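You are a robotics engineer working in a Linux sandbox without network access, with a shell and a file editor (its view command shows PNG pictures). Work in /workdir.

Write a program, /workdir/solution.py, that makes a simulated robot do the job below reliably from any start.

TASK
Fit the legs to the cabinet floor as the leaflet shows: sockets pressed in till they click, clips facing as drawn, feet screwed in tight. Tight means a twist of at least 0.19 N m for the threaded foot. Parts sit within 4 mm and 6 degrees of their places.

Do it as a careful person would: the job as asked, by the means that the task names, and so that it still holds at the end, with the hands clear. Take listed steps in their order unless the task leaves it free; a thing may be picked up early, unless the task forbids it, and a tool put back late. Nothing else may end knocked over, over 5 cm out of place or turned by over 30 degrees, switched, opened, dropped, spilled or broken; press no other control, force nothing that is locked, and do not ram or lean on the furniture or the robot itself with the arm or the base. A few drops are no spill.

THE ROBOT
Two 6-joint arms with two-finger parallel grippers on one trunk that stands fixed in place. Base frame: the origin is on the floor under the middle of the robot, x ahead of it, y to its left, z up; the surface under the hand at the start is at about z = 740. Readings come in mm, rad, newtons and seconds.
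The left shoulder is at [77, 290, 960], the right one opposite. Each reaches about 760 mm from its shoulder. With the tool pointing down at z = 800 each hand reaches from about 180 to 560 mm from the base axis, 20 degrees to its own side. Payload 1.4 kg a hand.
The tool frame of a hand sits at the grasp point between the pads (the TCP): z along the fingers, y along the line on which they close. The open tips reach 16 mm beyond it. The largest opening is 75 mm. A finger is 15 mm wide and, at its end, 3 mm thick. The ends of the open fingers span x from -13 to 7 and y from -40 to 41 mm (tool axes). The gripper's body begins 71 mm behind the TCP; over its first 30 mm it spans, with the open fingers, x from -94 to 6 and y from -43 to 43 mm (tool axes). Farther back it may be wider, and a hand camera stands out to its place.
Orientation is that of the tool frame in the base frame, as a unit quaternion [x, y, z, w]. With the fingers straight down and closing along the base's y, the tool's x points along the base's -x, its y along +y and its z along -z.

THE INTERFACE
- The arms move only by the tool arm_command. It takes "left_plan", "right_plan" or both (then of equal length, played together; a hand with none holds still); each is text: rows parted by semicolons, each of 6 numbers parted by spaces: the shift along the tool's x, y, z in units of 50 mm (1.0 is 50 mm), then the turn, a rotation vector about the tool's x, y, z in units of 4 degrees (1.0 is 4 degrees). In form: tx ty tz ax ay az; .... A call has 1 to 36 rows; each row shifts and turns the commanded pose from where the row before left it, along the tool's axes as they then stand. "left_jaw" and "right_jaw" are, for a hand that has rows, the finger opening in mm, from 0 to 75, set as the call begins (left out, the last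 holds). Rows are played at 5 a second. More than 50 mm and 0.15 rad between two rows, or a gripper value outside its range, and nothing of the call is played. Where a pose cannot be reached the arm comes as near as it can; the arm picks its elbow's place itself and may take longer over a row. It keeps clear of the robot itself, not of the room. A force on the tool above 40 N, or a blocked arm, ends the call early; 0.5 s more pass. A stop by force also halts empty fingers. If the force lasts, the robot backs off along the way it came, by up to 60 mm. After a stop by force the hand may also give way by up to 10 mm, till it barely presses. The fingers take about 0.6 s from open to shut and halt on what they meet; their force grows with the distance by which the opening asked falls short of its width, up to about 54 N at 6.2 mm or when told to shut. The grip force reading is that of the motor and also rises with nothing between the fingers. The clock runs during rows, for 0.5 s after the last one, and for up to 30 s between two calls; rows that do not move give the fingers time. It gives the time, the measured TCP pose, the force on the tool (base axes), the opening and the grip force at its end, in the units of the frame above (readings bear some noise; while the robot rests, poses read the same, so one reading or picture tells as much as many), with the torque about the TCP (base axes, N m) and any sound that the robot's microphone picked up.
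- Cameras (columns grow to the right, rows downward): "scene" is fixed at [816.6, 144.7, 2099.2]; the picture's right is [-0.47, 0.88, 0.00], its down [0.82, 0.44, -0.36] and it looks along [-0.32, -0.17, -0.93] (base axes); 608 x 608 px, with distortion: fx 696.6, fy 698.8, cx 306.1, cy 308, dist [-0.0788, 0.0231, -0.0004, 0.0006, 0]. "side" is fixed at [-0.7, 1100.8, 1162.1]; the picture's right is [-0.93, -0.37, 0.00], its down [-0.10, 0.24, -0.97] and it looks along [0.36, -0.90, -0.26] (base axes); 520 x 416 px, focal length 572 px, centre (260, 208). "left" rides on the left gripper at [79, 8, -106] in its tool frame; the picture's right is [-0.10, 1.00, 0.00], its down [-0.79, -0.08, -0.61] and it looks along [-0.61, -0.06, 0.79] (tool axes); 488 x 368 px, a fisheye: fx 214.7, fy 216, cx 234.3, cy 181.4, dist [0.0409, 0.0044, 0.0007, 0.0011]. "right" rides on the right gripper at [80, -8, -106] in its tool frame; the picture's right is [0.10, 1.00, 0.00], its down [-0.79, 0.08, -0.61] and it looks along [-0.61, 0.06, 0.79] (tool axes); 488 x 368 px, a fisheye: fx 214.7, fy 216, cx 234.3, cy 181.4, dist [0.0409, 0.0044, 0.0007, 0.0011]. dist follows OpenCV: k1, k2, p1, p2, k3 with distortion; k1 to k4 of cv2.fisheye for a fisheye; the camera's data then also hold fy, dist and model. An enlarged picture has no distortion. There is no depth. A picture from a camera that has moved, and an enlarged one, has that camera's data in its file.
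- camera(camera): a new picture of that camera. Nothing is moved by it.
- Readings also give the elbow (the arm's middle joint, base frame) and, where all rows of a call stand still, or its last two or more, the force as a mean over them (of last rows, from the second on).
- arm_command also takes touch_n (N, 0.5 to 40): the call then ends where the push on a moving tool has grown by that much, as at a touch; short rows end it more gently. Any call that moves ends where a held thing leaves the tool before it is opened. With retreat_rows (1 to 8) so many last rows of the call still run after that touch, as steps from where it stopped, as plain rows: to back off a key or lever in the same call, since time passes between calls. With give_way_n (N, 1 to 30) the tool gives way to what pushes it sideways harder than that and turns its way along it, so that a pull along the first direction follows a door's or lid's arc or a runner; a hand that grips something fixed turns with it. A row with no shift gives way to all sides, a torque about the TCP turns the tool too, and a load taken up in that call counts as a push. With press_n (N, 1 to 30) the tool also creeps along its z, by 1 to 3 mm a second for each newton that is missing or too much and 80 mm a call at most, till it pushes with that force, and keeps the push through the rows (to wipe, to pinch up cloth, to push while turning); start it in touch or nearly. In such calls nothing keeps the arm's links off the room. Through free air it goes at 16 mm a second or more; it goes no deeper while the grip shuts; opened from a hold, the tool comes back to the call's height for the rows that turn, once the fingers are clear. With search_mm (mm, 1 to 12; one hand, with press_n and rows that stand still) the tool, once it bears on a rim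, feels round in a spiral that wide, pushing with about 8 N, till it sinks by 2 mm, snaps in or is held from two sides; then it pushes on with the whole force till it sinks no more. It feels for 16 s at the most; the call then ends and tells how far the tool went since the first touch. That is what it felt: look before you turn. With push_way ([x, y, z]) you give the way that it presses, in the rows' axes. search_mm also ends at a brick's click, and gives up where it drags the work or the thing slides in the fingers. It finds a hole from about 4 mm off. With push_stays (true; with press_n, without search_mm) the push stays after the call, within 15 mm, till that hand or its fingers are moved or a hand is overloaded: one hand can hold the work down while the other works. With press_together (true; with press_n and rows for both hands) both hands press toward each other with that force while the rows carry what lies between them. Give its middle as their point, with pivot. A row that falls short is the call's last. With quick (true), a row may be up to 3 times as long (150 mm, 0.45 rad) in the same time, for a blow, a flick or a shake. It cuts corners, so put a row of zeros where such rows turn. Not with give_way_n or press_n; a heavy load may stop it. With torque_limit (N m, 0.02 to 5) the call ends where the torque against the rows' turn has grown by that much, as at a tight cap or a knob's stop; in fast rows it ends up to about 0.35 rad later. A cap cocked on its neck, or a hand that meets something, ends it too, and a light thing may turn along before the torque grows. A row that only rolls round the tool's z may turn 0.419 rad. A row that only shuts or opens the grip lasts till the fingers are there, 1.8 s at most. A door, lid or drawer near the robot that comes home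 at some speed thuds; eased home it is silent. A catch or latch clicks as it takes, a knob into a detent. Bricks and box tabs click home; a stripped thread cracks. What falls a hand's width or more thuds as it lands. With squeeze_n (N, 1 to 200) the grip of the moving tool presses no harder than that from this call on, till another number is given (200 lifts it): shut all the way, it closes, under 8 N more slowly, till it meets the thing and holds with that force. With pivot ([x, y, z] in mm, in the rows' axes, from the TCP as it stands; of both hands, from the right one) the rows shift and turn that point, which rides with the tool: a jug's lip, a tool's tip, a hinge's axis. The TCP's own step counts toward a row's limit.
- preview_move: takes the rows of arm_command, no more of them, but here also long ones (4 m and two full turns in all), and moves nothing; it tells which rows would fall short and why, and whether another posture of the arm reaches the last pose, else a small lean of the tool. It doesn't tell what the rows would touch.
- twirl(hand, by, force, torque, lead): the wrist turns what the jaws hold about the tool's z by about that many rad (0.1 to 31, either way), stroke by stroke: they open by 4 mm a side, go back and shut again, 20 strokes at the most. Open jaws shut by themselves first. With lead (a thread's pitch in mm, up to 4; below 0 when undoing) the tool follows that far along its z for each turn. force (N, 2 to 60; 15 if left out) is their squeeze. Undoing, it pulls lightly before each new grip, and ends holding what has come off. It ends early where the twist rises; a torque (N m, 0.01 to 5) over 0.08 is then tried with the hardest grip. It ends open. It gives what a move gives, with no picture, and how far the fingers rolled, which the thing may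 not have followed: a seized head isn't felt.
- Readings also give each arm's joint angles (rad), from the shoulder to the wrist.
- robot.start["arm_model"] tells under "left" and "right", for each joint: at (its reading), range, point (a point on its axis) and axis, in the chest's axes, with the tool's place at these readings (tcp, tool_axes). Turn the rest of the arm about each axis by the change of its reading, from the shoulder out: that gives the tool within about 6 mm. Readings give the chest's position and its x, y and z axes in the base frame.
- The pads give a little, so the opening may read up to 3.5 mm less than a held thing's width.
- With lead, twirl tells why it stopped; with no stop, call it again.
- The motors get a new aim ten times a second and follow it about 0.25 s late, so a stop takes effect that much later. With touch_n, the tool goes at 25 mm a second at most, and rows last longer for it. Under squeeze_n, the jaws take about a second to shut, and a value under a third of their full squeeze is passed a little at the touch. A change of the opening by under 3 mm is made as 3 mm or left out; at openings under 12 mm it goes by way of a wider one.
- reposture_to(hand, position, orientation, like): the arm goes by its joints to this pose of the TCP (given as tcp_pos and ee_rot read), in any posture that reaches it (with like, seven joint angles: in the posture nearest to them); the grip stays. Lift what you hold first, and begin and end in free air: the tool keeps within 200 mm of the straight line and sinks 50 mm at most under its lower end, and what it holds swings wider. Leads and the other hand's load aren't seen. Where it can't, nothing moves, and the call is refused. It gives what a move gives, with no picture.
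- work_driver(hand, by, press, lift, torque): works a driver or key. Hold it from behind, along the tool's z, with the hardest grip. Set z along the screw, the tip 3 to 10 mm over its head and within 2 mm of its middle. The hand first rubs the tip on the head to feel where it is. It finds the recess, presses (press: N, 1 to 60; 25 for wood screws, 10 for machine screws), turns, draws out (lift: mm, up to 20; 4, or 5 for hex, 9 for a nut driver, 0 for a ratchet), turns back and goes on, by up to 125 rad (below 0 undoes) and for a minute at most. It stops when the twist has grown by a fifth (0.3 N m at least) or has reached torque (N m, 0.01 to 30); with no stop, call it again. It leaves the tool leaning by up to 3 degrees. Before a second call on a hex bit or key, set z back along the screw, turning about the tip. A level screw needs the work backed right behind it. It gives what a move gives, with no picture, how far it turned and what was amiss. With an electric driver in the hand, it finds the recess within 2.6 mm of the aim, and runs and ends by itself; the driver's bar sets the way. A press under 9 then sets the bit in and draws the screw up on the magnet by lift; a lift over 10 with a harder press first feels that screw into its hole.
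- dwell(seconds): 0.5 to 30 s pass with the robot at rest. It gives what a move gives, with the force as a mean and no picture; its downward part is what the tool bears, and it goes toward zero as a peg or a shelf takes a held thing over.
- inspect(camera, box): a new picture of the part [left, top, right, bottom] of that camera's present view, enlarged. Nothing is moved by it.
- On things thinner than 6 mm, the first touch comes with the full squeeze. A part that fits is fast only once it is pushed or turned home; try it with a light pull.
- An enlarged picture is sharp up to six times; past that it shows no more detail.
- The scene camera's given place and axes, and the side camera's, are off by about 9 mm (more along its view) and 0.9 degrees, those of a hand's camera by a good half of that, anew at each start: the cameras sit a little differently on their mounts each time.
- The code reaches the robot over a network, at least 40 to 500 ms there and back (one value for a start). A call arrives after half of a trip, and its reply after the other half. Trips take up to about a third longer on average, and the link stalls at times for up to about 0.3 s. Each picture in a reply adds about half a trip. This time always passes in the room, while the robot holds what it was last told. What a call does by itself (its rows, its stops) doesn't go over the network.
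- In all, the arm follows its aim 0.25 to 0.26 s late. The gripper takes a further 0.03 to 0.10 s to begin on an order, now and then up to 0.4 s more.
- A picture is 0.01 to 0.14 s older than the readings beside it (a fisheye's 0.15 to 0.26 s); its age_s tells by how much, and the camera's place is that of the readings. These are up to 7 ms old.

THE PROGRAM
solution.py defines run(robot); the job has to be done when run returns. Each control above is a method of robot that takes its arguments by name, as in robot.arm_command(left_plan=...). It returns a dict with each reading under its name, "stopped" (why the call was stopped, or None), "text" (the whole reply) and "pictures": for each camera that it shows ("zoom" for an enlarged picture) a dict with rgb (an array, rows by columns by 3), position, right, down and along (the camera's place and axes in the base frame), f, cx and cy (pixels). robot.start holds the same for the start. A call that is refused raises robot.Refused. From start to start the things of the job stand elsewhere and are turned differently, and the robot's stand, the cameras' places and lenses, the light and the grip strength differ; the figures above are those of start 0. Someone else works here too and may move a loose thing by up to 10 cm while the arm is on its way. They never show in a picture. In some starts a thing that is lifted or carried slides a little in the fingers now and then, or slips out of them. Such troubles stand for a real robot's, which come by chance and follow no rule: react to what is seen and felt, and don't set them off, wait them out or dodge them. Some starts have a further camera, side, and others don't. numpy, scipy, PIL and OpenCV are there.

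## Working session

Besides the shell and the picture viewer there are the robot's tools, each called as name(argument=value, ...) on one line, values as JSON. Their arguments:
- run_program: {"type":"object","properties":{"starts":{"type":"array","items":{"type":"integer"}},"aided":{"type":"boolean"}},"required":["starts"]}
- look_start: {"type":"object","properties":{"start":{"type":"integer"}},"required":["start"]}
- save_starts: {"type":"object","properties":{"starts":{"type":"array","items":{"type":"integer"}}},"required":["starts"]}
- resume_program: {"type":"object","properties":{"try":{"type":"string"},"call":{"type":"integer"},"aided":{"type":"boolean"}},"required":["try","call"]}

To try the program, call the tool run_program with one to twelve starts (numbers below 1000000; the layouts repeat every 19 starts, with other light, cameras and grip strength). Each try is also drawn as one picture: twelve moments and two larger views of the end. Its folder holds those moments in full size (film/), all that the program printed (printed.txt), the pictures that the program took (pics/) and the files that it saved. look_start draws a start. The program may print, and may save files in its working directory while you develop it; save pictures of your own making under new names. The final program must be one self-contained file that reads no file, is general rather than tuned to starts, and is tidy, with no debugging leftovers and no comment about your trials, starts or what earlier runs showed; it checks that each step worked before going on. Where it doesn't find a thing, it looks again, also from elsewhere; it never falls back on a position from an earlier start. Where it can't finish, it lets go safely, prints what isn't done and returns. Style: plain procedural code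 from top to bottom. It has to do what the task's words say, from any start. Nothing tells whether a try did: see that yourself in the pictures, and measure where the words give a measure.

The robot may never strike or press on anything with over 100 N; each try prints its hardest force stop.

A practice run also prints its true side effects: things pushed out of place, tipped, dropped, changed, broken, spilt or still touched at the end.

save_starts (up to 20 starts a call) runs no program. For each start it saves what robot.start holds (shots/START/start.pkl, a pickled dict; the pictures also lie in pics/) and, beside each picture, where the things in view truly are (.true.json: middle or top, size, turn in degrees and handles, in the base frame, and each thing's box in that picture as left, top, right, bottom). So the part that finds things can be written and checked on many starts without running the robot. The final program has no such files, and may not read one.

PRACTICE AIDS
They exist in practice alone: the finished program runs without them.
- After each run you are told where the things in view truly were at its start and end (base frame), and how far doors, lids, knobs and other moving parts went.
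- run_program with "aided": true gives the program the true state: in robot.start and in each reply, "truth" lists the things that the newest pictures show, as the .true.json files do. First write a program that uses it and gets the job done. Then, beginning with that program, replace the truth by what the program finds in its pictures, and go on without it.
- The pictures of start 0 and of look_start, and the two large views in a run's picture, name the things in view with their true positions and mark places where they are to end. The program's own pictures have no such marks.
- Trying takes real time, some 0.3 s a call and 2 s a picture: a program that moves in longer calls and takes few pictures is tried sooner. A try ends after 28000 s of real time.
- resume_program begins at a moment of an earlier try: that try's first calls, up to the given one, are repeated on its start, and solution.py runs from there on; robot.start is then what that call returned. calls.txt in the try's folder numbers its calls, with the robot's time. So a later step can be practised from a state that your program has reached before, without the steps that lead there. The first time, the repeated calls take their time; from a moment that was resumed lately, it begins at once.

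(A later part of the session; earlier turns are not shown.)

```bash
cd /workdir/src && cat a_kin.py b_cam.py b_dev.py c_fit.py d_shapes.py e_locate.py
```

```text
import cv2
import numpy as np
from scipy.spatial import ConvexHull
from scipy.spatial.transform import Rotation as Rot

UP = np.array([0.0, 0.0, 1.0])

def frame(R=np.eye(3), p=(0, 0, 0)):
    T = np.zeros(np.broadcast_shapes(np.shape(R)[:-2], np.shape(p)[:-1]) + (4, 4))
    T[..., :3, :3] = R
    T[..., :3, 3] = p
    T[..., 3, 3] = 1
    return T

def turn(v):
    v = np.array(v, float)
    return Rot.from_rotvec(v.reshape(-1, 3)).as_matrix().reshape(v.shape + (3,))

def turn_of(R):
    return Rot.from_matrix(np.reshape(R, (-1, 3, 3))).as_rotvec().reshape(np.shape(R)[:-1])

def unit(v):
    return v / (np.linalg.norm(v, axis=-1, keepdims=True) + 1e-12)

def moved(T, P):
    P = np.asarray(P, float)
    return P @ np.swapaxes(T[..., :3, :3], -1, -2) + (T[..., None, :3, 3] if P.ndim > 1 else T[..., :3, 3])

def nudge(x):
    return frame(turn(x[..., 3:]), x[..., :3])

def gap(A, B):
    """The nudge, in A's axes, that takes frame A to frame B."""
    D = np.linalg.inv(A) @ B
    return np.concatenate([D[..., :3, 3], turn_of(D[..., :3, :3])], -1)

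def raised(T, by):
    return frame(p=np.multiply.outer(by, UP)) @ T

def read_chain(start, hand):
    model = start["arm_model"][hand]
    used = [i for i, a in enumerate(model["axis"]) if np.linalg.norm(a) > 0.5]
    origin = np.round(np.array(start["chest position"], float))
    axis, point = unit(np.array(model["axis"], float)[used]), np.array(model["point"])[used] + origin
    twist = np.zeros((6, 4, 4))
    twist[:, :3, :3] = np.cross(np.eye(3), axis[:, None])
    twist[:, :3, 3] = np.cross(point, axis)
    axes = Rot.from_matrix(np.array(model["tool_axes"], float).T).as_matrix()
    chain = {"used": used, "at": np.array(model["at"])[used], "range": np.array(model["range"])[used],
             "point": point, "axis": axis, "twist": twist, "tool": frame(axes, np.array(model["tcp"]) + origin)}
    return dict(chain, upright=skeleton(chain, np.zeros(6)))

def skeleton(chain, q):
    """The tool's pose, and the axis of each joint with a point on it."""
    d = (q - chain["at"])[..., None, None]
    links = np.eye(4) + np.sin(d) * chain["twist"] + (1 - np.cos(d)) * (chain["twist"] @ chain["twist"])
    for i in range(1, 6):
        links[..., i, :, :] = links[..., i - 1, :, :] @ links[..., i, :, :]
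    axes = (links[..., :3, :3] @ chain["axis"][..., None])[..., 0]
    points = (links[..., :3, :3] @ chain["point"][..., None])[..., 0] + links[..., :3, 3]
    return links[..., 5, :, :] @ chain["tool"], axes, points

def forward(chain, q):
    """The tool's pose and its Jacobian in the base's axes."""
    T, axes, points = skeleton(chain, q)
    return T, np.swapaxes(np.concatenate([np.cross(axes, T[..., None, :3, 3] - points), axes], -1), -1, -2)

def solve_joints(chain, goal):
    """Closed-form joint angles of an arm with a turning base, three parallel hinges and two wrist joints."""
    T, axes, points = chain["upright"]
    base, shoulder, elbow, hinge = points[:4]
    wrist = np.array([points[5, 0], base[1], points[5, 2]])
    x, y, z = np.moveaxis(moved(goal @ np.linalg.inv(T), wrist) - base, -1, 0)
    heading = np.arctan2(y, x)
    M = turn(np.multiply.outer(-heading, UP)) @ goal[..., :3, :3] @ T[:3, :3].T
    s = np.sign(axes[4, 0])
    slant = np.arctan2(s * M[..., 0, 1], s * M[..., 2, 1]) % (2 * np.pi)
    last, fore, upper = wrist[2] - hinge[2], (hinge - elbow)[[0, 2]], elbow[2] - shoulder[2]
    out = np.hypot(x, y) + base[0] - shoulder[0] - last * np.sin(slant)
    up = z + base[2] - shoulder[2] - last * np.cos(slant)
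    length = np.hypot(*fore)
    bend = np.arccos(np.clip((out ** 2 + up ** 2 - upper ** 2 - length ** 2) / (2 * upper * length), -1, 1))
    q2 = np.arctan2(out, up) - np.arctan2(length * np.sin(bend), upper + length * np.cos(bend))
    q3 = bend - np.arctan2(*fore)
    return np.stack([heading * np.sign(axes[0, 2]), q2, q3, slant - q2 - q3, np.arccos(np.clip(M[..., 1, 1], -1, 1)),
                     np.arctan2(s * M[..., 1, 0], -s * M[..., 1, 2])], -1)

def inverse(chain, goal):
    """Joint angles for one pose or many, with the small skews of the true axes worked in."""
    q = solve_joints(chain, goal)
    better = solve_joints(chain, goal @ np.linalg.inv(skeleton(chain, q)[0]) @ goal)
    return np.where(np.abs(better - q).max(-1, keepdims=True) < 0.05, better, q)

def leeway(chain, q):
    """How far the tightest joint is from its stop, or the elbow from full stretch; below 0 is out of reach."""
    return np.minimum(np.minimum(q - chain["range"][:, 0], chain["range"][:, 1] - q).min(-1), (q[..., 2] - 0.45) / 2)

def view_of(picture):
    R = np.array([picture["right"], picture["down"], picture["along"]], float).T
    f = float(picture["f"])
    return {"rgb": np.asarray(picture["rgb"]), "T": frame(Rot.from_matrix(R).as_matrix(), picture["position"]),
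            "f": np.array([f, picture.get("fy") or f], float), "c": np.array([picture["cx"], picture["cy"]], float) - 0.5,
            "model": picture.get("model"), "dist": picture.get("dist")}

def to_pixels(view, P):
    """Points in the camera's own axes -> pixels."""
    x, y, z = P[..., 0], P[..., 1], P[..., 2]
    if view["model"] == "fisheye":
        k = view["dist"]
        r = np.hypot(x, y) + 1e-9
        t = np.arctan2(r, z)
        t2 = t * t
        s = t * (1 + t2 * (k[0] + t2 * (k[1] + t2 * (k[2] + t2 * k[3])))) / r
        x, y = x * s, y * s
    else:
        z = np.maximum(z, 1.0)
        x, y = x / z, y / z
        if view["dist"] is not None:
            k1, k2, p1, p2, k3 = view["dist"]
            r2 = np.minimum(x * x + y * y, 2.0)
            s = 1 + r2 * (k1 + r2 * (k2 + r2 * k3))
            x, y = x * s + 2 * p1 * x * y + p2 * (r2 + 2 * x * x), y * s + p1 * (r2 + 2 * y * y) + 2 * p2 * x * y
    return np.stack([x, y], -1) * view["f"] + view["c"]

def project(view, P):
    return to_pixels(view, (np.asarray(P, float) - view["T"][:3, 3]) @ view["T"][:3, :3])

def rays(view, uv):
    """Pixels -> unit directions in the base frame."""
    xy = (np.asarray(uv, float) - view["c"]) / view["f"]
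    if view["model"] == "fisheye":
        k = view["dist"]
        r = np.linalg.norm(xy, axis=-1, keepdims=True) + 1e-9
        t = r.copy()
        for _ in range(12):
            t2 = t * t
            t = r / (1 + t2 * (k[0] + t2 * (k[1] + t2 * (k[2] + t2 * k[3]))))
        d = np.concatenate([xy / r * np.sin(t), np.cos(t)], -1)
    else:
        d = np.concatenate([xy, np.ones_like(xy[..., :1])], -1)
        for _ in range(8 if view["dist"] is not None else 0):
            d[..., :2] += (uv - to_pixels(view, d)) / view["f"]
        d /= np.linalg.norm(d, axis=-1, keepdims=True)
    return d @ view["T"][:3, :3].T

def on_level(view, uv, z):
    d, o = rays(view, uv), view["T"][:3, 3]
    return o + d * ((z - o[2]) / np.minimum(d[..., 2:], -1e-3))

def sample(image, uv):
    uv = np.asarray(uv, np.float32)
    return cv2.remap(image, uv[..., 0], uv[..., 1], cv2.INTER_LINEAR, borderMode=cv2.BORDER_REPLICATE)
import pickle, time, os  #DEV
np.set_printoptions(suppress=True, precision=2, linewidth=200)  #DEV
KEPT, DEV = [], {"robot": None, "log": None, "centre": None}  #DEV
def keep(view):  #DEV
    view["n"] = getattr(DEV["robot"], "n", 0)  #DEV
    KEPT.append(view)  #DEV
def log(*a):  #DEV
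    r = DEV["robot"]  #DEV
    print(*(["#%d t%.0f c%.0f" % (r.n, r.clock, time.process_time())] if r else []), *a, file=DEV["log"], flush=True)  #DEV
def show(x): return "(%.1f %.1f %.1f | %.1f %.1f %.1f)" % (*x[:3], *np.degrees(x[3:]))  #DEV
def notes(r): return [l for l in r["text"].split("\n") if not l.startswith(("left_", "right_", "clock", "chest")) and "joints allow" not in l and not l.startswith(("stops so", "stopped in"))]  #DEV
def rep(arm, tag=""):  #DEV
    r, h = arm["reply"], arm["hand"]  #DEV
    log(tag, h[0], true_pose(arm)[:3, 3].round(1), "F", r.get(h + "_mean force", r[h + "_wrist_force"]), "Q", r[h + "_torque"], "w", r[h + "_gripper_width"], (r["stopped"] or "")[28:110], notes(r) or "")  #DEV
def versus(part, tag="", fresh=False):  #DEV
    r = DEV["robot"]  #DEV
    if not r or not r.truth: return  #DEV
    if fresh: r.camera(camera="scene")  #DEV
    kind, T = part["kind"], part["T"]  #DEV
    mid = moved(T, [11 * (kind == "clip"), 0, HEIGHT[kind] / 2])  #DEV
    ts = [t for t in r.truth if kind in t["name"]]  #DEV
    if not ts: return log("   truth", tag, kind, "not seen")  #DEV
    t = min(ts, key=lambda t: np.linalg.norm(np.array(t["centre"]) - DEV["centre"] - mid))  #DEV
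    yaw = np.degrees(np.arctan2(T[1, 0], T[0, 0])) + 90  #DEV
    log("   truth", tag, kind, np.array(t["centre"]) - DEV["centre"], "est-truth", (mid - t["centre"] + DEV["centre"]).round(1), "tilt %s/%.1f" % (t["tilt"], np.degrees(np.arccos(min(1, T[2, 2])))), "yaw %s" % t["yaw"] + ("/%.1f" % ((yaw + 180) % 360 - 180) if kind == "clip" else ""), t["foot_top_z"])  #DEV

BLUE, GREY, ORANGE, DARK = range(4)

def layers(view):
    """Images in which the floor, the board, a clip and a black part stand above what lies round them."""
    if "layers" not in view:
        v = np.log(cv2.GaussianBlur(view["rgb"].astype(np.float32), (0, 0), 0.6) + 60)
        view["layers"] = np.dstack([v[..., 2], v[..., 1], v[..., 0] - 0.7 * v[..., 1] - 0.3 * v[..., 2], 1.2 * v[..., 2] - 2.2 * v[..., 0]])
    return view["layers"]

def in_sight(view, uv, margin=3):
    h, w = view["rgb"].shape[:2]
    ok = (uv[..., 0] > margin) & (uv[..., 0] < w - 1 - margin) & (uv[..., 1] > margin) & (uv[..., 1] < h - 1 - margin)
    if view["model"] == "fisheye":
        ok &= np.linalg.norm((uv - view["c"]) / view["f"], axis=-1) < 1.13
    if "hidden" in view:
        ij = np.clip(np.round(uv), 0, [w - 1, h - 1]).astype(int)
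        ok &= view["hidden"][ij[..., 1], ij[..., 0]] == 0
    return ok

def hull_order(V, eye):
    """Indices of a convex piece's corners that form its outline as seen from eye."""
    d = V - eye
    z = unit(unit(d).mean(0))
    x = unit(np.cross(z, np.eye(3)[np.abs(z).argmin()]))
    flat = np.stack([d @ x, d @ np.cross(z, x)], 1) / np.maximum(d @ z, 1e-3)[:, None]
    return cv2.convexHull((1000 * flat).astype(np.float32), returnPoints=False)[:, 0]

def sight_planes(V, eye):
    """Outline corners of a convex piece, and the outward normals of the planes from eye through its outline."""
    ring = V[hull_order(V, eye)]
    n = unit(np.cross(ring - eye, np.roll(ring, -1, 0) - eye))
    return ring, n * -np.sign(n @ (V.mean(0) - eye))[:, None]

def outline(pieces, eye, layer, step=1.5):
    """Edge points of the silhouette of several convex pieces: places, outward ways, layers."""
    cones = [sight_planes(V, eye) for V in pieces]
    points, ways = [], []
    for i, (ring, n) in enumerate(cones):
        side = np.roll(ring, -1, 0) - ring
        seen = np.linalg.norm(np.cross(side, unit(ring - eye)), axis=1) + 1e-9
        ends = np.cumsum(seen)
        at = np.arange(step / 2, ends[-1], step)
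        k = np.searchsorted(ends, at)
        P = ring[k] + side[k] * (1 - (ends[k] - at) / seen[k])[:, None]
        free = np.ones(len(P), bool)
        for j, (_, m) in enumerate(cones):
            if j != i:
                free &= ((P + 0.6 * n[k] - eye) @ m.T).max(1) > 0
        points.append(P[free])
        ways.append(n[k][free])
    P = np.vstack(points)
    return P, np.vstack(ways), np.full(len(P), layer)

def paint(view, pieces, T=np.eye(4), grow=0):
    """Mask of the pixels that convex pieces cover."""
    mask = np.zeros(view["rgb"].shape[:2], np.uint8)
    for V in pieces:
        V = moved(T, V)
        if view["model"] != "fisheye" and ((V - view["T"][:3, 3]) @ view["T"][:3, 2]).max() < 5:
            continue
        ring = V[hull_order(V, view["T"][:3, 3])]
        t = np.arange(12 if len(ring) < 12 else 3)[None, :, None] / (12 if len(ring) < 12 else 3)
        P = ring[:, None] + t * (np.roll(ring, -1, 0) - ring)[:, None]
        uv = np.clip(project(view, P.reshape(-1, 3)), -8000, 8000)
        cv2.fillPoly(mask, [np.round(8 * uv).astype(np.int32)], 1, shift=3)
    return cv2.dilate(mask, cv2.getStructuringElement(cv2.MORPH_ELLIPSE, (2 * grow + 1,) * 2)) if grow else mask

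def edge_pixels(view, P, way):
    """Pixels of edge points, the edges' normals in the picture, and pixels along these per mm of the points."""
    uv = project(view, P)
    G = np.stack([project(view, P + e) - uv for e in 0.01 * np.eye(3)], 2) / 0.01
    t = np.einsum("nij,nj->ni", G, np.cross(way, P - view["T"][:3, 3]))
    n = unit(np.stack([t[:, 1], -t[:, 0]], 1))
    n *= np.sign(np.einsum("ni,nij,nj->n", n, G, way))[:, None]
    return uv, n, np.einsum("ni,nij->nj", n, G)

def find_drops(image, layer, uv, n, reach, least):
    """Along each normal, the offset and height of the best step down within reach."""
    steps = np.arange(-reach - 1.5, reach + 1.51, 0.5)
    t = np.stack([n[:, 1], -n[:, 0]], 1)
    at = uv[:, None] + steps[None, :, None] * n[:, None]
    rows = np.arange(len(uv))
    line = sum(sample(image, at + k * t[:, None])[rows, :, layer] for k in (-1, 0, 1)) / 3
    drop = line[:, :-4] - line[:, 4:]
    a, b, c = drop[:, :-2], drop[:, 1:-1], drop[:, 2:]
    merit = np.where((b >= a) & (b > c) & (b > least), np.abs(b) ** 0.7, 0) / (1 + (steps[3:-3] / reach) ** 2)
    i = merit.argmax(1)
    sign = np.where(layer == DARK, -1, 1)[:, None]
    near = sign * np.exp(2 * sign * line[rows[:, None], i[:, None] + np.arange(7)])
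    slope = np.maximum(near[:, :-1] - near[:, 1:], 0) ** 2 + 1e-12
    offset = steps[i + 3] + slope @ np.linspace(-1.25, 1.25, 6) / slope.sum(1)
    return offset, np.where(merit[rows, i] > 0, b[rows, i], 0)

def fit_edges(views, edges_of, place, doubt, reaches, x=None):
    """Fits the pose place(x) of a shape to the pictures, with x drawn toward 0 by its doubt.

    edges_of(eye) gives the shape's edges in its own frame; reaches are the search widths in pixels of each round.
    Gives x, the number of edge points matched, the number in sight, and the information matrix of x.
    """
    doubt = np.asarray(doubt, float)
    x = np.zeros(len(doubt)) if x is None else np.array(x, float)
    prior = np.diag(1 / doubt ** 2)
    for reach in reaches:
        T = place(x)
        slopes = [(place(x + e) - T) / e.sum() for e in np.diag(1e-3 * doubt)]
        found = []
        for view in views:
            P, way, layer = edges_of(moved(np.linalg.inv(T), view["T"][:3, 3]))
            uv, n, G = edge_pixels(view, moved(T, P), way @ T[:3, :3].T)
            ok = in_sight(view, uv)
            if ok.any():
                offset, height = find_drops(layers(view), layer[ok], uv[ok], n[ok], reach, 0.06)
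                J = np.stack([np.sum(G[ok] * moved(S, P[ok]), 1) for S in slopes], 1)
                found.append(np.column_stack([offset, height, J]))
                view["fit"] = (uv[ok], n[ok], offset, height)  #DEV
        if not found:
            return x, 0, 0, prior
        found = np.vstack(found)
        offset, height, J = found[:, 0], found[:, 1], found[:, 2:]
        scale = max(0.45 * reach, 0.9)
        d = np.zeros(len(x))
        for s in (2 * scale, 1.4 * scale, scale, scale):
            w = np.minimum(height / 0.2, 1) * np.maximum(0, 1 - ((offset - J @ d) / s) ** 2) ** 2 / scale ** 2
            H = J.T @ (J * w[:, None]) + prior
            d = np.linalg.solve(H, J.T @ (w * offset) - prior @ x)
        x = x + d
    return x, int(np.sum((height > 0) & (np.abs(offset - J @ d) < scale))), len(offset), H

TABLE_Z, BOARD_Z, FLOOR_Z = 740.0, 752.0, 770.0
FLOOR_X, FLOOR_Y, GREEN = 132.0, 210.0, 18.0
BOARD = (-175.0, 144.5, -440.0, 440.0)
HOLE_X, HOLE_Y, HOLE_R = 85.0, 160.0, 17.5
HOLES = [(HOLE_X, HOLE_Y), (HOLE_X, -HOLE_Y), (-HOLE_X, HOLE_Y), (-HOLE_X, -HOLE_Y)]

def drum(r, z0, z1, n=32, top=None):
    t = np.arange(n) * 2 * np.pi / n
    return np.array([(s * np.cos(a), s * np.sin(a), z) for z, s in ((z0, r), (z1, top or r)) for a in t])

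def block(x0, x1, y0, y1, z0, z1):
    return np.array([(x, y, z) for x in (x0, x1) for y in (y0, y1) for z in (z0, z1)], float)

def ring_piece(a0, a1):
    return np.array([(r * np.cos(a), r * np.sin(a), z) for a in np.radians([a0, a1]) for r in (16.6, 20.2) for z in (0, 14)])

# A part's frame lies at the middle of its underside, with z along its axis; a clip's plate faces its x.
SHAPES = {"socket": [drum(17, 0, 11), drum(28, 11, 14.5), drum(21.2, 14.5, 41, top=20.3)],
          "tube": [drum(16, 0, 105)],
          "foot": [drum(11, 0, 31), drum(27.7, 31, 44)],
          "clip": [ring_piece(a, a + 18.1) for a in np.arange(14) * 18.1 - 126.7]
                  + [block(18, 30, -6.5, 6.5, 0, 14), block(29.5, 34, -22, 22, 0, 14)]}
HEIGHT = {kind: max(V[:, 2].max() for V in pieces) for kind, pieces in SHAPES.items()}
MIDDLE = {kind: np.array([7.0 * (kind == "clip"), 0, HEIGHT[kind] / 2]) for kind in SHAPES}
# The turns in degrees, about the part's x or y, in which it can rest on a level top.
RESTS = {"socket": [(0, 0), (0, 45), (0, 106), (0, 180)], "tube": [(0, 0), (0, 90)], "foot": [(0, 0), (0, 62), (0, 180)],
         "clip": [(0, 0), (0, 90), (90, 0), (0, -90)]}
FINGER = [(14, -5.7, 6.5, 2.4), (-16, -29, 10, 5.5), (-54, -50, 12, 25)]
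SHELF = block(-80, 160, -430, 430, 750, 850)
# What stands round the floor: the leaflet, the rag, the cloth, the back wall and the board's holders.
FIXTURES = ([np.array([(x, y, z) for y in (-135, 305) for x, z in ((168, 740), (375, 1005), (440, 740))], float),
             block(165, 350, -430, -165, 740, 805), block(-200, 200, -760, -465, 740, 760), block(470, 500, -900, 460, 740, 1150)]
            + [drum(r, BOARD_Z, BOARD_Z + h, 12) + [x, side * y, 0] for side in (-1, 1)
               for x, y, r, h in ((43, 262, 22, 10), (109, 262, 22, 10), (37, 345, 18, 22), (120, 345, 18, 22))])

def ground(x, y):
    """The height of the top that lies at x, y."""
    on_board = (x > BOARD[0]) & (x < BOARD[1]) & (y > BOARD[2]) & (y < BOARD[3])
    return np.where((np.abs(x) < FLOOR_X) & (np.abs(y) < FLOOR_Y), FLOOR_Z, np.where(on_board, BOARD_Z, TABLE_Z))

def resting(kind, rest, heading=0.0, x=0.0, y=0.0, z=None):
    """The pose of a part that rests in this way with its middle over x, y."""
    R = turn(heading * UP) @ turn(np.radians([*rest, 0]))
    low = (np.vstack(SHAPES[kind]) @ R[2]).min()
    return frame(R, np.r_[[x, y] - R[:2] @ MIDDLE[kind], (ground(x, y) if z is None else z) - low])

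def middle(part):
    return moved(part["T"], MIDDLE[part["kind"]])

def faces(V):
    """The planes that bound a convex piece, as rows of an outward normal and an offset."""
    return np.unique(np.round(ConvexHull(V).equations, 5), axis=0)

FACES = {kind: [faces(V) for V in pieces] for kind, pieces in SHAPES.items()}

def outside_by(kind, P):
    """About how far points in a part's frame lie outside it; below 0 is inside."""
    return np.min([(P @ F[:, :3].T + F[:, 3]).max(-1) for F in FACES[kind]], 0)

def finger_pieces(opening):
    """Both fingers in the tool frame, from sections of (z, back x, front x, thickness)."""
    rings = [[(x, opening / 2 + y, z) for x in (back, front) for y in (0, thick)] for z, back, front, thick in FINGER]
    return [np.array(a + b) * [1, side, 1] for side in (-1, 1) for a, b in zip(rings, rings[1:])]

def jaw_pieces(opening):
    return finger_pieces(opening) + [block(-70, 12, side * opening / 2, side * (opening / 2 + 26), -68, -54) for side in (-1, 1)]

PALM = [block(-70, 11, -43, 43, -68, -58), block(-94, 6, -43, 43, -101, -68), drum(32, -200, -90, 12) - [44, 0, 0]]
CAMERA = [block(74, 100, -22, 22, -130, -102), block(0, 85, -12, 12, -122, -110)]

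def bench_edges(eye, open_holes):
    """Edges of the floor and its board that eye can see, in the floor's frame: places, outward ways, layers."""
    parts = []
    def line(a, b, z, way, layer, step):
        n = int(np.hypot(b[0] - a[0], b[1] - a[1]) / step)
        P = np.linspace([*a, z], [*b, z], n + 2)[1:-1]
        parts.append(np.column_stack([P, np.tile([*way, 0, layer], (n, 1))]))
    white = FLOOR_Y - GREEN
    for s in (-1, 1):
        line((s * FLOOR_X, -FLOOR_Y), (s * FLOOR_X, white), FLOOR_Z, (s, 0), BLUE, 5)
    line((-FLOOR_X, -FLOOR_Y), (FLOOR_X, -FLOOR_Y), FLOOR_Z, (0, -1), BLUE, 4)
    line((-FLOOR_X, white), (FLOOR_X, white), FLOOR_Z, (0, 1), BLUE, 4)
    x0, x1, y0, y1 = BOARD
    for a, b, way in (((x0, y0), (x0, y1), (-1, 0)), ((x1, y0), (x1, y1), (1, 0)),
                      ((x0, y0), (x1, y0), (0, -1)), ((x0, y1), (x1, y1), (0, 1))):
        line(a, b, BOARD_Z, way, GREY, 6)
    for x, y in open_holes:
        way = drum(1, 0, 0, 24)[:24]
        parts.append(np.column_stack([HOLE_R * way + [x, y, FLOOR_Z], -way, np.full(24, BLUE)]))
    E = np.vstack(parts)
    through = E[:, :2] + (eye[:2] - E[:, :2]) * (FLOOR_Z + 2 - BOARD_Z) / (eye[2] - BOARD_Z)
    E = E[(E[:, 2] > BOARD_Z) | np.any(np.abs(through) > [FLOOR_X + 2, FLOOR_Y + 2], 1)]
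    return E[:, :3], E[:, 3:6], E[:, 6].astype(int)

def find_floor(view):
    """The frame that takes the base's coordinates to the floor's, roughly, from the white panel and its green edge."""
    step = 4.0
    x, y = np.meshgrid(np.arange(0, 900, step), np.arange(-650, 650, step), indexing="ij")
    rgb = np.log(sample(view["rgb"], project(view, np.dstack([x, y, np.full(x.shape, FLOOR_Z)]))).astype(np.float32) + 40)
    white, green = rgb[..., 2], np.clip(rgb[..., 1] - rgb[..., 0], -0.1, 0.3)
    u, v = np.meshgrid(*[step * np.arange(-70, 71)] * 2, indexing="ij")
    best = (-np.inf,)
    for yaw in np.radians(np.arange(-30, 31, 1.5)):
        a, b = np.abs(u * np.cos(yaw) + v * np.sin(yaw)), v * np.cos(yaw) - u * np.sin(yaw)
        out = np.maximum(a - FLOOR_X, np.maximum(b - FLOOR_Y + GREEN, -b - FLOOR_Y))
        inside, outside = (out < 0) & (out > -16), (out > 0) & (out < 16)
        stripe = (a < FLOOR_X) & (b > FLOOR_Y - GREEN) & (b < FLOOR_Y)
        merit = (cv2.filter2D(white, -1, inside / inside.sum() - outside / outside.sum())
                 + cv2.filter2D(green, -1, stripe / stripe.sum() - inside / inside.sum()))
        i = merit.argmax()
        best = max(best, (merit.flat[i], yaw, x.flat[i], y.flat[i]))
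    return np.linalg.inv(frame(turn(best[1] * UP), [best[2], best[3], 0]))

def locate(view, open_holes, doubt, sweep=0.0, about=np.eye(4)):
    """Corrects a camera's pose by the floor's and the board's edges in its picture.

    The doubt is that of a nudge of the frame `about` that rides with the camera; sweep is a turn to search over.
    Gives the edge points matched, those in sight and the nudge's information matrix.
    """
    pivot = view["T"] @ about
    edges = bench_edges(view["T"][:3, 3], open_holes)
    place = lambda x: pivot @ np.linalg.inv(pivot @ nudge(x))
    starts = [np.zeros(6)]
    if sweep:
        P, way, layer = (e[::2] for e in edges)
        uv, n, _ = edge_pixels(view, P, way)
        step = 4 / view["f"][0]
        across = np.arange(-sweep, sweep + 1e-6, step)
        turns = np.array([(a, b, c) for a in across for b in across for c in np.linspace(-0.6, 0.6, 5) * sweep])
        uv = to_pixels(view, moved(np.linalg.inv(view["T"]), P) @ turn(turns))
        drop = (sample(layers(view), uv - 4 * n) - sample(layers(view), uv + 4 * n))[:, np.arange(len(P)), layer]
        merit = np.sum(np.clip(drop, -0.3, 0.3) * in_sight(view, uv), 1)
        for _ in range(5):
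            best = turns[merit.argmax()]
            starts.append(gap(pivot, view["T"] @ frame(turn(best)) @ about))
            merit[np.linalg.norm(turns - best, axis=1) < 2.5 * step] = -1e9
    ways = [(14, 10, 8, 6, 4, 3, 2, 2)] if sweep else [(9, 6, 4, 3, 2, 2), (4, 3, 2, 2)]
    x, matched, seen, H = max((fit_edges([view], lambda eye: edges, place, doubt, reaches, x) for x in starts for reaches in ways),
                              key=lambda fit: fit[1])
    fit_edges([view], lambda eye: edges, place, doubt, (2,), x)  #DEV
    view["T"] = pivot @ nudge(x) @ np.linalg.inv(about)
    return matched, seen, H - np.diag(1 / np.asarray(doubt) ** 2)
```

```bash
cd /workdir/src && cat f_arm.py g_move.py h_look.py i_find.py
```

```text
ROW = np.r_[[50.0] * 3, [np.radians(4)] * 3]
STIFFNESS = np.array([80.0, 80.0, 80.0, 10.0, 10.0, 10.0])
# What may part the true hand from its readings: the stand's place, each joint's zero, sag and play, the camera's seat.
DOUBTS = np.r_[25, 25, 4, 0.002, 0.002, 0.015, [0.04] * 6, 0, 0.002, 0.002, 0.006, 0.006, 0, [0.003] * 6, 1, 1, 1.5, [0.007] * 3]

def make_arm(robot, hand, stand):
    chain = read_chain(robot.start, hand)
    mount = np.linalg.inv(chain["tool"]) @ view_of(robot.start["pictures"][hand])["T"]
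    lag = np.array([0.005, 0.023, 0.017, 0.013, 0.010, 0.011])
    return {"robot": robot, "hand": hand, "side": 1 if hand == "left" else -1, "chain": chain, "stand": stand,
            "given mount": mount, "mount": mount, "errors": np.zeros(len(DOUBTS)), "sights": [], "rest": np.eye(4),
            "q": chain["at"].copy(), "aim": None, "way": np.zeros(6), "lag": np.array([lag, lag]),
            "jaw": 75.0, "width": 75.0, "held": None, "grip": np.eye(4)}

def order(arm, control, **settings):
    """Calls one of the robot's controls and keeps this arm's readings."""
    reply = getattr(arm["robot"], control)(**settings)
    hand, chain = arm["hand"], arm["chain"]
    q = np.array(reply[hand + "_joint angles"])[chain["used"]]
    T, J = forward(chain, q)
    miss = np.r_[reply[hand + "_tcp_pos"] - T[:3, 3], turn_of(Rot.from_quat(reply[hand + "_ee_rot"]).as_matrix() @ T[:3, :3].T)]
    weight = np.r_[[20.0] * 3, [1500.0] * 3]
    arm["q"] = q + np.linalg.lstsq(np.vstack([J * weight[:, None], 2000 * np.eye(6)]), np.r_[miss * weight, np.zeros(6)], rcond=None)[0]
    arm["width"] = reply[hand + "_gripper_width"]
    arm["reply"] = reply  #DEV
    return reply

def weight_torques(chain, q):
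    """About each joint, the torque of the arm's own weight, roughly, in N m."""
    T, axes, points = skeleton(chain, q)
    lumps = np.concatenate([points[..., 2:, :], moved(T, [[-35, 0, -90]])], -2)
    borne = np.array([1.2, 0.7, 0.3, 0.3, 0.7]) * (np.arange(2, 7) > np.arange(6)[:, None])
    lever = borne @ lumps - borne.sum(1)[:, None] * points
    return 9.8e-3 * np.sum(np.cross(UP, lever) * axes, -1)

def bend(arm, q, way):
    e = arm["errors"]
    return e[6:12] + e[12:18] * weight_torques(arm["chain"], q) + e[18:24] * way

def true_pose(arm, q=None, way=None):
    """Where the tool truly is in the floor's frame, by default at the last readings."""
    q, way = (arm["q"], arm["way"]) if q is None else (q, 0 if way is None else way)
    e = arm["errors"]
    T = skeleton(arm["chain"], q + bend(arm, q, way))[0]
    return arm["stand"] @ nudge(e[:6]) @ T @ nudge(e[24:]) @ arm["rest"]

def joints_for(arm, T, way=0):
    """The joint readings at which the tool truly has the pose T."""
    e = arm["errors"]
    bent = inverse(arm["chain"], np.linalg.inv(arm["stand"] @ nudge(e[:6])) @ T @ np.linalg.inv(nudge(e[24:]) @ arm["rest"]))
    return bent - bend(arm, bent - e[6:12], way)

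def learn_errors(arm):
    """Fits the arm's errors to all the poses that its camera has given."""
    q, way, seen, weight = (np.array(v) for v in zip(*arm["sights"]))
    torques = weight_torques(arm["chain"], q)
    arm["rest"] = np.eye(4)
    for _ in range(3):
        e = arm["errors"]
        T, J = forward(arm["chain"], q + bend(arm, q, way))
        shifts = np.broadcast_to(np.eye(3), (len(q), 3, 3))
        stand = np.block([[shifts, np.cross(T[:, None, :3, 3], shifts)], [0 * shifts, shifts]])
        stand[:, :3, 3:] = np.swapaxes(np.cross(shifts, T[:, None, :3, 3]), 1, 2)
        A = np.concatenate([stand, J, J * torques[:, None], J * way[:, None]], 2)
        back = np.swapaxes(T[:, :3, :3], 1, 2)
        A = np.concatenate([np.concatenate([back @ A[:, :3], back @ A[:, 3:]], 1), np.broadcast_to(np.eye(6), J.shape)], 2)
        A = weight @ A * DOUBTS
        miss = (weight @ gap(true_pose(arm, q, way), seen)[..., None])[..., 0]
        z = e / np.maximum(DOUBTS, 1e-9)
        d = np.zeros(len(z))
        trust = np.ones(len(q))
        for _ in range(3):
            W = A * trust[:, None, None]
            d = np.linalg.solve(np.einsum("nij,nik->jk", W, A) + np.eye(len(z)), np.einsum("nij,ni->j", W, miss) - z)
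            trust = 1 / (1 + np.sum((miss - A @ d) ** 2, 1) / 12)
        arm["errors"] = e + d * DOUBTS
    miss = gap(true_pose(arm, q[-1], way[-1]), seen[-1])
    W = weight[-1].T @ weight[-1] * trust[-1] ** 0.5
    arm["rest"] = nudge(np.linalg.solve(W + np.diag(1 / np.r_[[0.9] * 3, [0.003] * 3] ** 2), W @ miss))

def as_plan(rows):
    return "; ".join(" ".join("%.6f" % v for v in row / ROW) for row in rows)

def anchor(arm):
    """Makes the commanded pose known again after a call that has left it somewhere else."""
    if arm["aim"] is None:
        chain = arm["chain"]
        q = np.clip(arm["q"], chain["range"][:, 0] + 0.01, chain["range"][:, 1] - 0.01)
        T = skeleton(chain, q)[0]
        like = np.zeros(7)
        like[chain["used"]] = q
        order(arm, "reposture_to", hand=arm["hand"], position=T[:3, 3].tolist(),
              orientation=Rot.from_matrix(T[:3, :3]).as_quat().tolist(), like=like.tolist())
        arm["aim"] = q

def spaced(arm, Q, step):
    """Joint angles on straight ways through Q, with the tool going about `step` mm at most between two."""
    out = []
    for a, b in zip(Q, Q[1:]):
        T = skeleton(arm["chain"], np.linspace(a, b, 9))[0]
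        d = gap(T[:-1], T[1:])
        length = 8 * max(np.linalg.norm(d[:, :3], axis=1).max(), 310 * np.linalg.norm(d[:, 3:], axis=1).max())
        out.extend(np.linspace(a, b, int(length / step) + 2)[1:])
    return np.array(out)

def play(arm, Q, step=36, wait=0, jaw=None, push=(0, 0, 0), twist=(0, 0, 0), **settings):
    """Moves through the joint angles Q, leading each joint by its friction and by its share of a push and a twist."""
    anchor(arm)
    chain, hand = arm["chain"], arm["hand"]
    path = spaced(arm, [arm["q"], *Q], step)
    aims, way = [], arm["way"]
    for a, b in zip([arm["q"], *path], path):
        way = np.where(np.abs(b - a) > 0.0008, np.sign(b - a), way)
        aims.append(b + way * np.where(way > 0, *arm["lag"]))
    load = np.r_[np.asarray(push) @ arm["stand"][:3, :3] / 1000, np.asarray(twist) @ arm["stand"][:3, :3]]
    aims = np.array(aims) + load @ forward(chain, path)[1] / STIFFNESS
    aims = np.clip(aims, chain["range"][:, 0] + 0.004, chain["range"][:, 1] - 0.004)
    aims = np.vstack([arm["aim"], spaced(arm, [arm["aim"], *aims], 44), np.repeat(aims[-1:], wait, 0)])
    poses = skeleton(chain, aims)[0]
    rows = gap(poses[:-1], poses[1:])
    if jaw is not None:
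        arm["jaw"] = settings[hand + "_jaw"] = float(jaw)
    for first in range(0, len(rows), 36):
        reply = order(arm, "arm_command", **{hand + "_plan": as_plan(rows[first:first + 36])}, **settings)
        if reply["stopped"] or "out of reach" in reply["text"]:
            arm["aim"] = None
            log("STOP", reply["stopped"], notes(reply))  #DEV
            return reply
    arm["aim"], arm["way"] = aims[-1], way
    return reply

def stay(arm, rows=1, jaw=None, **settings):
    """Holds the commanded pose, while the fingers or a push do their work."""
    if jaw is not None:
        arm["jaw"] = settings[arm["hand"] + "_jaw"] = float(jaw)
    return order(arm, "arm_command", **{arm["hand"] + "_plan": as_plan(np.zeros((rows, 6)))}, **settings)

def line(arm, A, B, way=0):
    """Joint angles that take the tool straight from pose A to pose B."""
    d = gap(A, B)
    t = np.linspace(0, 1, int(max(np.linalg.norm(d[:3]) / 15, np.linalg.norm(d[3:]) / 0.08)) + 2)[1:, None]
    return joints_for(arm, A @ nudge(t * d), way)

def settle(arm, T, then=-UP, point=(0, 0, 0), within=1.0, tries=4):
    """Brings the tool to T with every joint coming the way that it goes on in; gives how far `point` is off sideways."""
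    q = joints_for(arm, T)
    onward = joints_for(arm, frame(p=10 * then) @ T) - q
    way = np.where(np.abs(onward) > 0.001, np.sign(onward), np.where(q < arm["q"], -1, 1))
    q = joints_for(arm, T, way)
    back = q - way * np.maximum(np.abs(onward), 0.012)
    for _ in range(tries):
        play(arm, [back, back, *np.linspace(back, q, 4)[1:]], wait=4)
        side = (way < 0).astype(int)
        lag = arm["lag"][side, np.arange(6)] + 0.6 * np.clip((q - arm["q"]) * way, -0.008, 0.008)
        arm["lag"][side, np.arange(6)] = np.clip(lag, 0, 0.045)
        off = moved(true_pose(arm), point) - moved(T, point)
        off = np.linalg.norm(off - then * (off @ then))
        log("  settle %.1f" % off, ((q - arm["q"]) * way * 1e3).round())  #DEV
        if off < within:
            break
    return off

def take(arm, box=None):
    """A picture of the hand's camera, or an enlarged part of it, placed in the floor's frame by the arm's errors."""
    robot, hand = arm["robot"], arm["hand"]
    if box is None:
        view = view_of(robot.camera(camera=hand)["pictures"][hand])
    else:
        view = view_of(robot.inspect(camera=hand, box=[int(v) for v in box])["pictures"]["zoom"])
    arm["q"] = inverse(arm["chain"], view["T"] @ np.linalg.inv(arm["given mount"]))
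    view["T"] = true_pose(arm) @ arm["mount"]
    keep(view)  #DEV
    return view

def look(arm, parts):
    """Takes a picture, finds the hand's true pose from it and learns the arm's errors. Gives the picture."""
    view = take(arm)
    first = len(arm["sights"]) < 1
    if arm["held"]:
        arm["held"]["T"] = true_pose(arm) @ arm["grip"]
    hand = paint(view, jaw_pieces(arm["width"]) + PALM, true_pose(arm), 4)
    shelf = lambda grow: paint(view, [SHELF], arm["stand"] @ nudge(arm["errors"][:6]), grow)
    view["hidden"] = hand | shelf(8) | paint(view, [moved(p["T"], np.vstack(SHAPES[p["kind"]])) for p in parts], grow=4)
    holes = [h for h in HOLES if not any(p.get("hole") == h for p in parts)]
    about = np.linalg.inv(arm["mount"])
    if len(arm["sights"]) < 3:
        matched, seen, H = locate(view, holes, np.r_[[25 if first else 10] * 3, [0.07] * 3], 0.2 if first else 0.08, about)
    else:
        matched, seen, H = locate(view, holes, np.r_[[4] * 3, [0.015] * 3], 0, about)
    before = true_pose(arm)  #DEV
    if matched > max(40, 0.45 * seen):
        spread = np.linalg.inv(H + np.diag(np.r_[[1e-4] * 3, [10] * 3])) + np.diag(np.r_[[0.6] * 3, [0.002] * 3] ** 2)
        arm["sights"].append((arm["q"], arm["way"], view["T"] @ about, np.linalg.cholesky(np.linalg.inv(spread)).T))
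        learn_errors(arm)
    log("  look %d/%d" % (matched, seen), show(gap(before, view["T"] @ about)), show(gap(before, true_pose(arm))))  #DEV
    view["T"] = true_pose(arm) @ arm["mount"]
    view["hidden"] = hand | shelf(5)
    if arm["held"]:
        arm["held"]["T"] = true_pose(arm) @ arm["grip"]
    return view

def seat_camera(arm):
    """Finds where the camera truly sits on the hand, from the fingertips against the white floor."""
    view = take(arm, (154, 101, 314, 261))
    view["T"] = arm["given mount"]
    def tips(eye):
        P, way, layer = outline(finger_pieces(arm["width"]), eye, DARK, 0.4)
        return P[P[:, 2] > -8], way[P[:, 2] > -8], layer[P[:, 2] > -8]
    fits = [fit_edges([view], tips, nudge, np.r_[5, 5, 5, [0.002] * 3], (25, 16, 10, 6, 3, 2), [x, y, 0, 0, 0, 0])
            for x in (-5, 0, 5) for y in (-5, 0, 5)]
    x, matched, seen, _ = max(fits, key=lambda fit: fit[1])
    log("  seat", show(x), matched, seen)  #DEV
    if matched < 0.6 * seen or not seen:
        return False
    mount = np.linalg.inv(nudge(x)) @ arm["given mount"]
    arm["sights"] = [(q, way, T @ arm["mount"] @ np.linalg.inv(mount), weight) for q, way, T, weight in arm["sights"]]
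    arm["mount"] = mount
    if arm["sights"]:
        learn_errors(arm)
    return True

CELL = 4.0

def tints(view):
    """For each pixel, from -1 to 1: whether it is of a black part, and whether of a clip. 0 is hidden by the other kind."""
    if "tints" not in view:
        v = np.log(cv2.GaussianBlur(view["rgb"].astype(np.float32), (0, 0), 0.8) + 10)
        x, y = np.meshgrid(np.arange(-125.0, 126, 10), np.arange(-430.0, 431, 10))
        uv = project(view, np.dstack([x, y, ground(x, y)]))
        wood = (sample(v, uv) - (ground(x, y) == FLOOR_Z)[..., None] * [0.2, 0.35, 0.52])[in_sight(view, uv)]
        wood = wood if len(wood) > 20 else np.log([[190.0, 165.0, 130.0]])
        r, g, b = np.moveaxis(v - np.median(wood - wood[:, :1], 0) - np.percentile(wood[:, 0], 60), -1, 0)
        black = np.clip(np.minimum.reduce([(b - 1.2 * r - 0.22) / 0.08, -r / 0.15, (0.2 - g + (r + b) / 2) / 0.06]), -1, 1)
        orange = np.clip((r - 0.7 * g - 0.3 * b - np.interp(r, [-0.6, 0], [0.3, 0.13])) / 0.06, -1, 1)
        view["tints"] = np.dstack([np.maximum(black, np.minimum(orange, 0)), np.maximum(orange, np.minimum(black, 0))]).astype(np.float32)
    return view["tints"]

def facing(views, point):
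    """The views that show this point well."""
    return [v for v in views if in_sight(v, project(v, point), 8) and (point - v["T"][:3, 3]) @ v["T"][:3, 2] > 20
            and np.linalg.norm(point - v["T"][:3, 3]) < 2.1 * v["f"][0]]

def part_edges(kind, step=1.5):
    """A part's outline as a function of the eye, worked out anew only when the eye has moved round it."""
    known = []
    def edges_of(eye):
        for way, edges in known:
            if way @ unit(eye - MIDDLE[kind]) > 0.9993:
                return edges
        known.append((unit(eye - MIDDLE[kind]), outline(SHAPES[kind], eye, ORANGE if kind == "clip" else DARK, step)))
        return known[-1][1]
    return edges_of

def colour_at(view, kind, T):
    """The tints of the pixels that would show the part."""
    return tints(view)[cv2.erode(paint(view, SHAPES[kind], T), np.ones((3, 3))) > view.get("hidden", 0), int(kind == "clip")]

def grey_end_up(views, T):
    """A tube's pose, turned end for end if its grey end is not where T has it."""
    ratios = []
    for view in views:
        eye = moved(np.linalg.inv(T), view["T"][:3, 3])
        way = turn(np.multiply.outer(np.linspace(-0.8, 0.8, 9), UP)) @ unit(eye * [1, 1, 0])
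        uv = project(view, moved(T, 16 * way + np.multiply.outer([[98], [80]], UP)))
        if in_sight(view, uv).all() and np.hypot(*eye[:2]) > 0.25 * abs(eye[2] - 90):
            end, shaft = np.median(sample(view["rgb"], uv).mean(-1), 1) + 10
            ratios.append(end / shaft)
    return T @ frame(turn([0, np.pi, 0]), HEIGHT["tube"] * UP) if ratios and np.median(ratios) < 1.45 else T

def stands_out(views, kind, T):
    """From 0 to 1: how far the pictures have the part's colour where it would lie, and not all round it."""
    inside, around = [np.zeros(1)], [np.zeros(1)]
    for view in views:
        mask = paint(view, SHAPES[kind], T)
        rim = cv2.dilate(mask, np.ones((11, 11))) - cv2.dilate(mask, np.ones((5, 5))) > view.get("hidden", 0)
        inside.append(colour_at(view, kind, T))
        around.append(tints(view)[rim, int(kind == "clip")] <= 0)
    return np.clip(np.concatenate(inside).mean() + 0.3, 0, 1) * min(1.5 * np.concatenate(around).mean(), 1)

def fit_part(views, kind, T, doubt, reaches):
    """Fits a part's pose, nudged about its middle in the floor's axes. Gives the pose and how well it is seen, from 0 to 1."""
    at = frame(p=moved(T, MIDDLE[kind]))
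    place = lambda x: at @ nudge(x) @ np.linalg.inv(at) @ T
    x, matched, seen, _ = fit_edges(views, part_edges(kind), place, np.maximum(doubt, 1e-4), reaches)
    return place(x), matched / (seen + 40) * stands_out(views, kind, place(x))

def fit_resting(views, kind, T):
    """Fits a part that may slide and turn on its top. A clip is tried at other headings too while it fits badly."""
    fits = []
    for by in (0, 20, -20, 40, -40, 60, -60) if kind == "clip" and abs(T[2, 2]) > 0.9 else (0,):
        fits.append(fit_part(views, kind, T @ frame(turn(np.radians(by) * UP)), [5, 5, 0, 0, 0, 0.3], (8, 6, 4, 3, 3)))
        if fits[-1][1] > 0.7:
            break
    return max(fits, key=lambda fit: fit[1])

def vote_on_room(views, xs, ys):
    """How far the pictures agree that each cell over the bench holds a black part, or a clip."""
    x, y, z = np.meshgrid(xs, ys, CELL * (np.arange(28) + 0.5), indexing="ij")
    P = np.stack([x, y, z + ground(x, y)], -1).astype(np.float32)
    votes, count = np.zeros(x.shape + (2,), np.float32), np.zeros(x.shape, np.float32)
    for view in views:
        near = np.linalg.norm(P[:, :, 0] - view["T"][:3, 3], axis=-1) < 2.1 * view["f"][0]
        near &= in_sight(dict(view, hidden=np.zeros(view["rgb"].shape[:2])), project(view, P[:, :, 7]), -40)
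        if near.any():
            uv = project(view, P[near])
            ok = in_sight(view, uv)
            grown = cv2.dilate(tints(view), np.ones((3, 3)))
            votes[near] += ok[..., None] * np.vstack([sample(grown, piece) for piece in np.array_split(uv, 4) if len(piece)])
            count[near] += ok
    return votes / np.maximum(count + 0.5, 2.5)[..., None]

def match_rests(room, kind, rest):
    """For a part resting in this way over each cell: how well it fills the room that was voted for, at its best heading."""
    cells = np.stack(np.meshgrid(np.arange(-15, 16), np.arange(-15, 16), np.arange(28), indexing="ij"), -1)
    room = np.pad(np.moveaxis(room, 2, 0), ((0, 0), (18, 18), (18, 18)), constant_values=-0.3)
    _, nx, ny = np.array(room.shape) - 36
    headings = np.arange(0, 2 * np.pi, np.pi / 12) if kind == "clip" or rest[1] % 180 else np.zeros(1)
    T = resting(kind, rest, z=0)
    P = (cells + [0, 0, 0.5]) * CELL
    depth = outside_by(kind, moved(np.linalg.inv(T), P))
    body = depth < 0
    beside = (depth > 5) & (depth < 9) & body.any((0, 1)) & ~(depth < 4).any(2, keepdims=True)
    some = lambda points, n: points[np.random.default_rng(0).permutation(len(points))[:n]]
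    body, beside = some(P[body & (depth > -7)], 60), some(P[beside], 40)
    merits = []
    for heading in headings:
        mean = lambda points: sum(room[k, i:i + nx, j:j + ny] for i, j, k in np.round(
            points @ turn(heading * UP).T / CELL + [18, 18, -0.5]).astype(int)) / len(points)
        merits.append(mean(body) - 0.35 * (mean(beside) + 1))
    return np.max(merits, 0), headings[np.argmax(merits, 0)]

def overlap(a, b):
    inner = moved(np.linalg.inv(b["T"]) @ a["T"], np.vstack([0.75 * V + 0.25 * V.mean(0) for V in SHAPES[a["kind"]]]))
    return np.linalg.norm(middle(a) - middle(b)) < 20 or np.mean(outside_by(b["kind"], inner) < -1) > 0.1

def hiding(views, parts):
    """Copies of the views in which these parts' pixels don't count."""
    for view in views:
        layers(view), tints(view)
    pieces = [moved(p["T"], V) for p in parts for V in SHAPES[p["kind"]]]
    return [dict(view, hidden=view.get("hidden", 0) | paint(view, pieces, grow=2)) for view in views]

def find_parts(views, known, x_range=(-200, 310), y_range=(-470, 470)):
    """Finds the loose parts that the views show, beside the known ones."""
    xs, ys = np.arange(*x_range, CELL), np.arange(*y_range, CELL)
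    room = vote_on_room(views, xs, ys)
    guesses = []
    for kind in SHAPES:
        for rest in RESTS[kind]:
            merit, heading = match_rests(room[..., int(kind == "clip")], kind, rest)
            merit = merit.astype(np.float32)
            for i, j in np.argwhere((merit >= cv2.dilate(merit, np.ones((7, 7)))) & (merit > 0.05)):
                guesses.append({"kind": kind, "rest": rest, "merit": merit[i, j], "at": np.array([xs[i], ys[j]]),
                                "T": resting(kind, rest, heading[i, j], xs[i], ys[j])})
    found, views = [], hiding(views, known)
    guesses = sorted((g for g in guesses if not any(overlap(g, p) for p in known)), key=lambda g: -g["merit"])
    for _ in range(60):
        if not guesses:
            break
        first = guesses[0]
        rivals = list({(g["kind"], g["rest"]): g for g in guesses[::-1] if np.linalg.norm((g["at"] - first["at"])) < 25
                       and (g["kind"] == "clip") == (first["kind"] == "clip")}.values())
        guesses = [g for g in guesses if not any(g is r for r in rivals)]
        shown = facing(views, middle(first))
        for g in rivals:
            g["T"], g["share"] = fit_resting(shown, g["kind"], g["T"])
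        best = max(rivals, key=lambda g: g["share"])
        T, share = fit_part(shown, best["kind"], best["T"], [5, 5, 6, 0.3, 0.3, 0.3], (12, 9, 6, 4, 3, 3))
        if share > best["share"] + 0.12 and (np.linalg.norm(T[2, :3] - best["T"][2, :3]) > 0.14 or abs(T[2, 3] - best["T"][2, 3]) > 11):
            best.update(T=T, share=share, rest=None)
        best["rivals"] = [(g["kind"], g["rest"], round(float(g["merit"]), 2), round(float(g["share"]), 2)) for g in sorted(rivals, key=lambda g: -g["share"])[:2]]  #DEV
        if best["share"] > 0.3:
            found.append(dict(best, T=grey_end_up(shown, best["T"])) if best["kind"] == "tube" else best)
            guesses = [g for g in guesses if not overlap(g, best)]
            views = hiding(views, [best])
    return found
```

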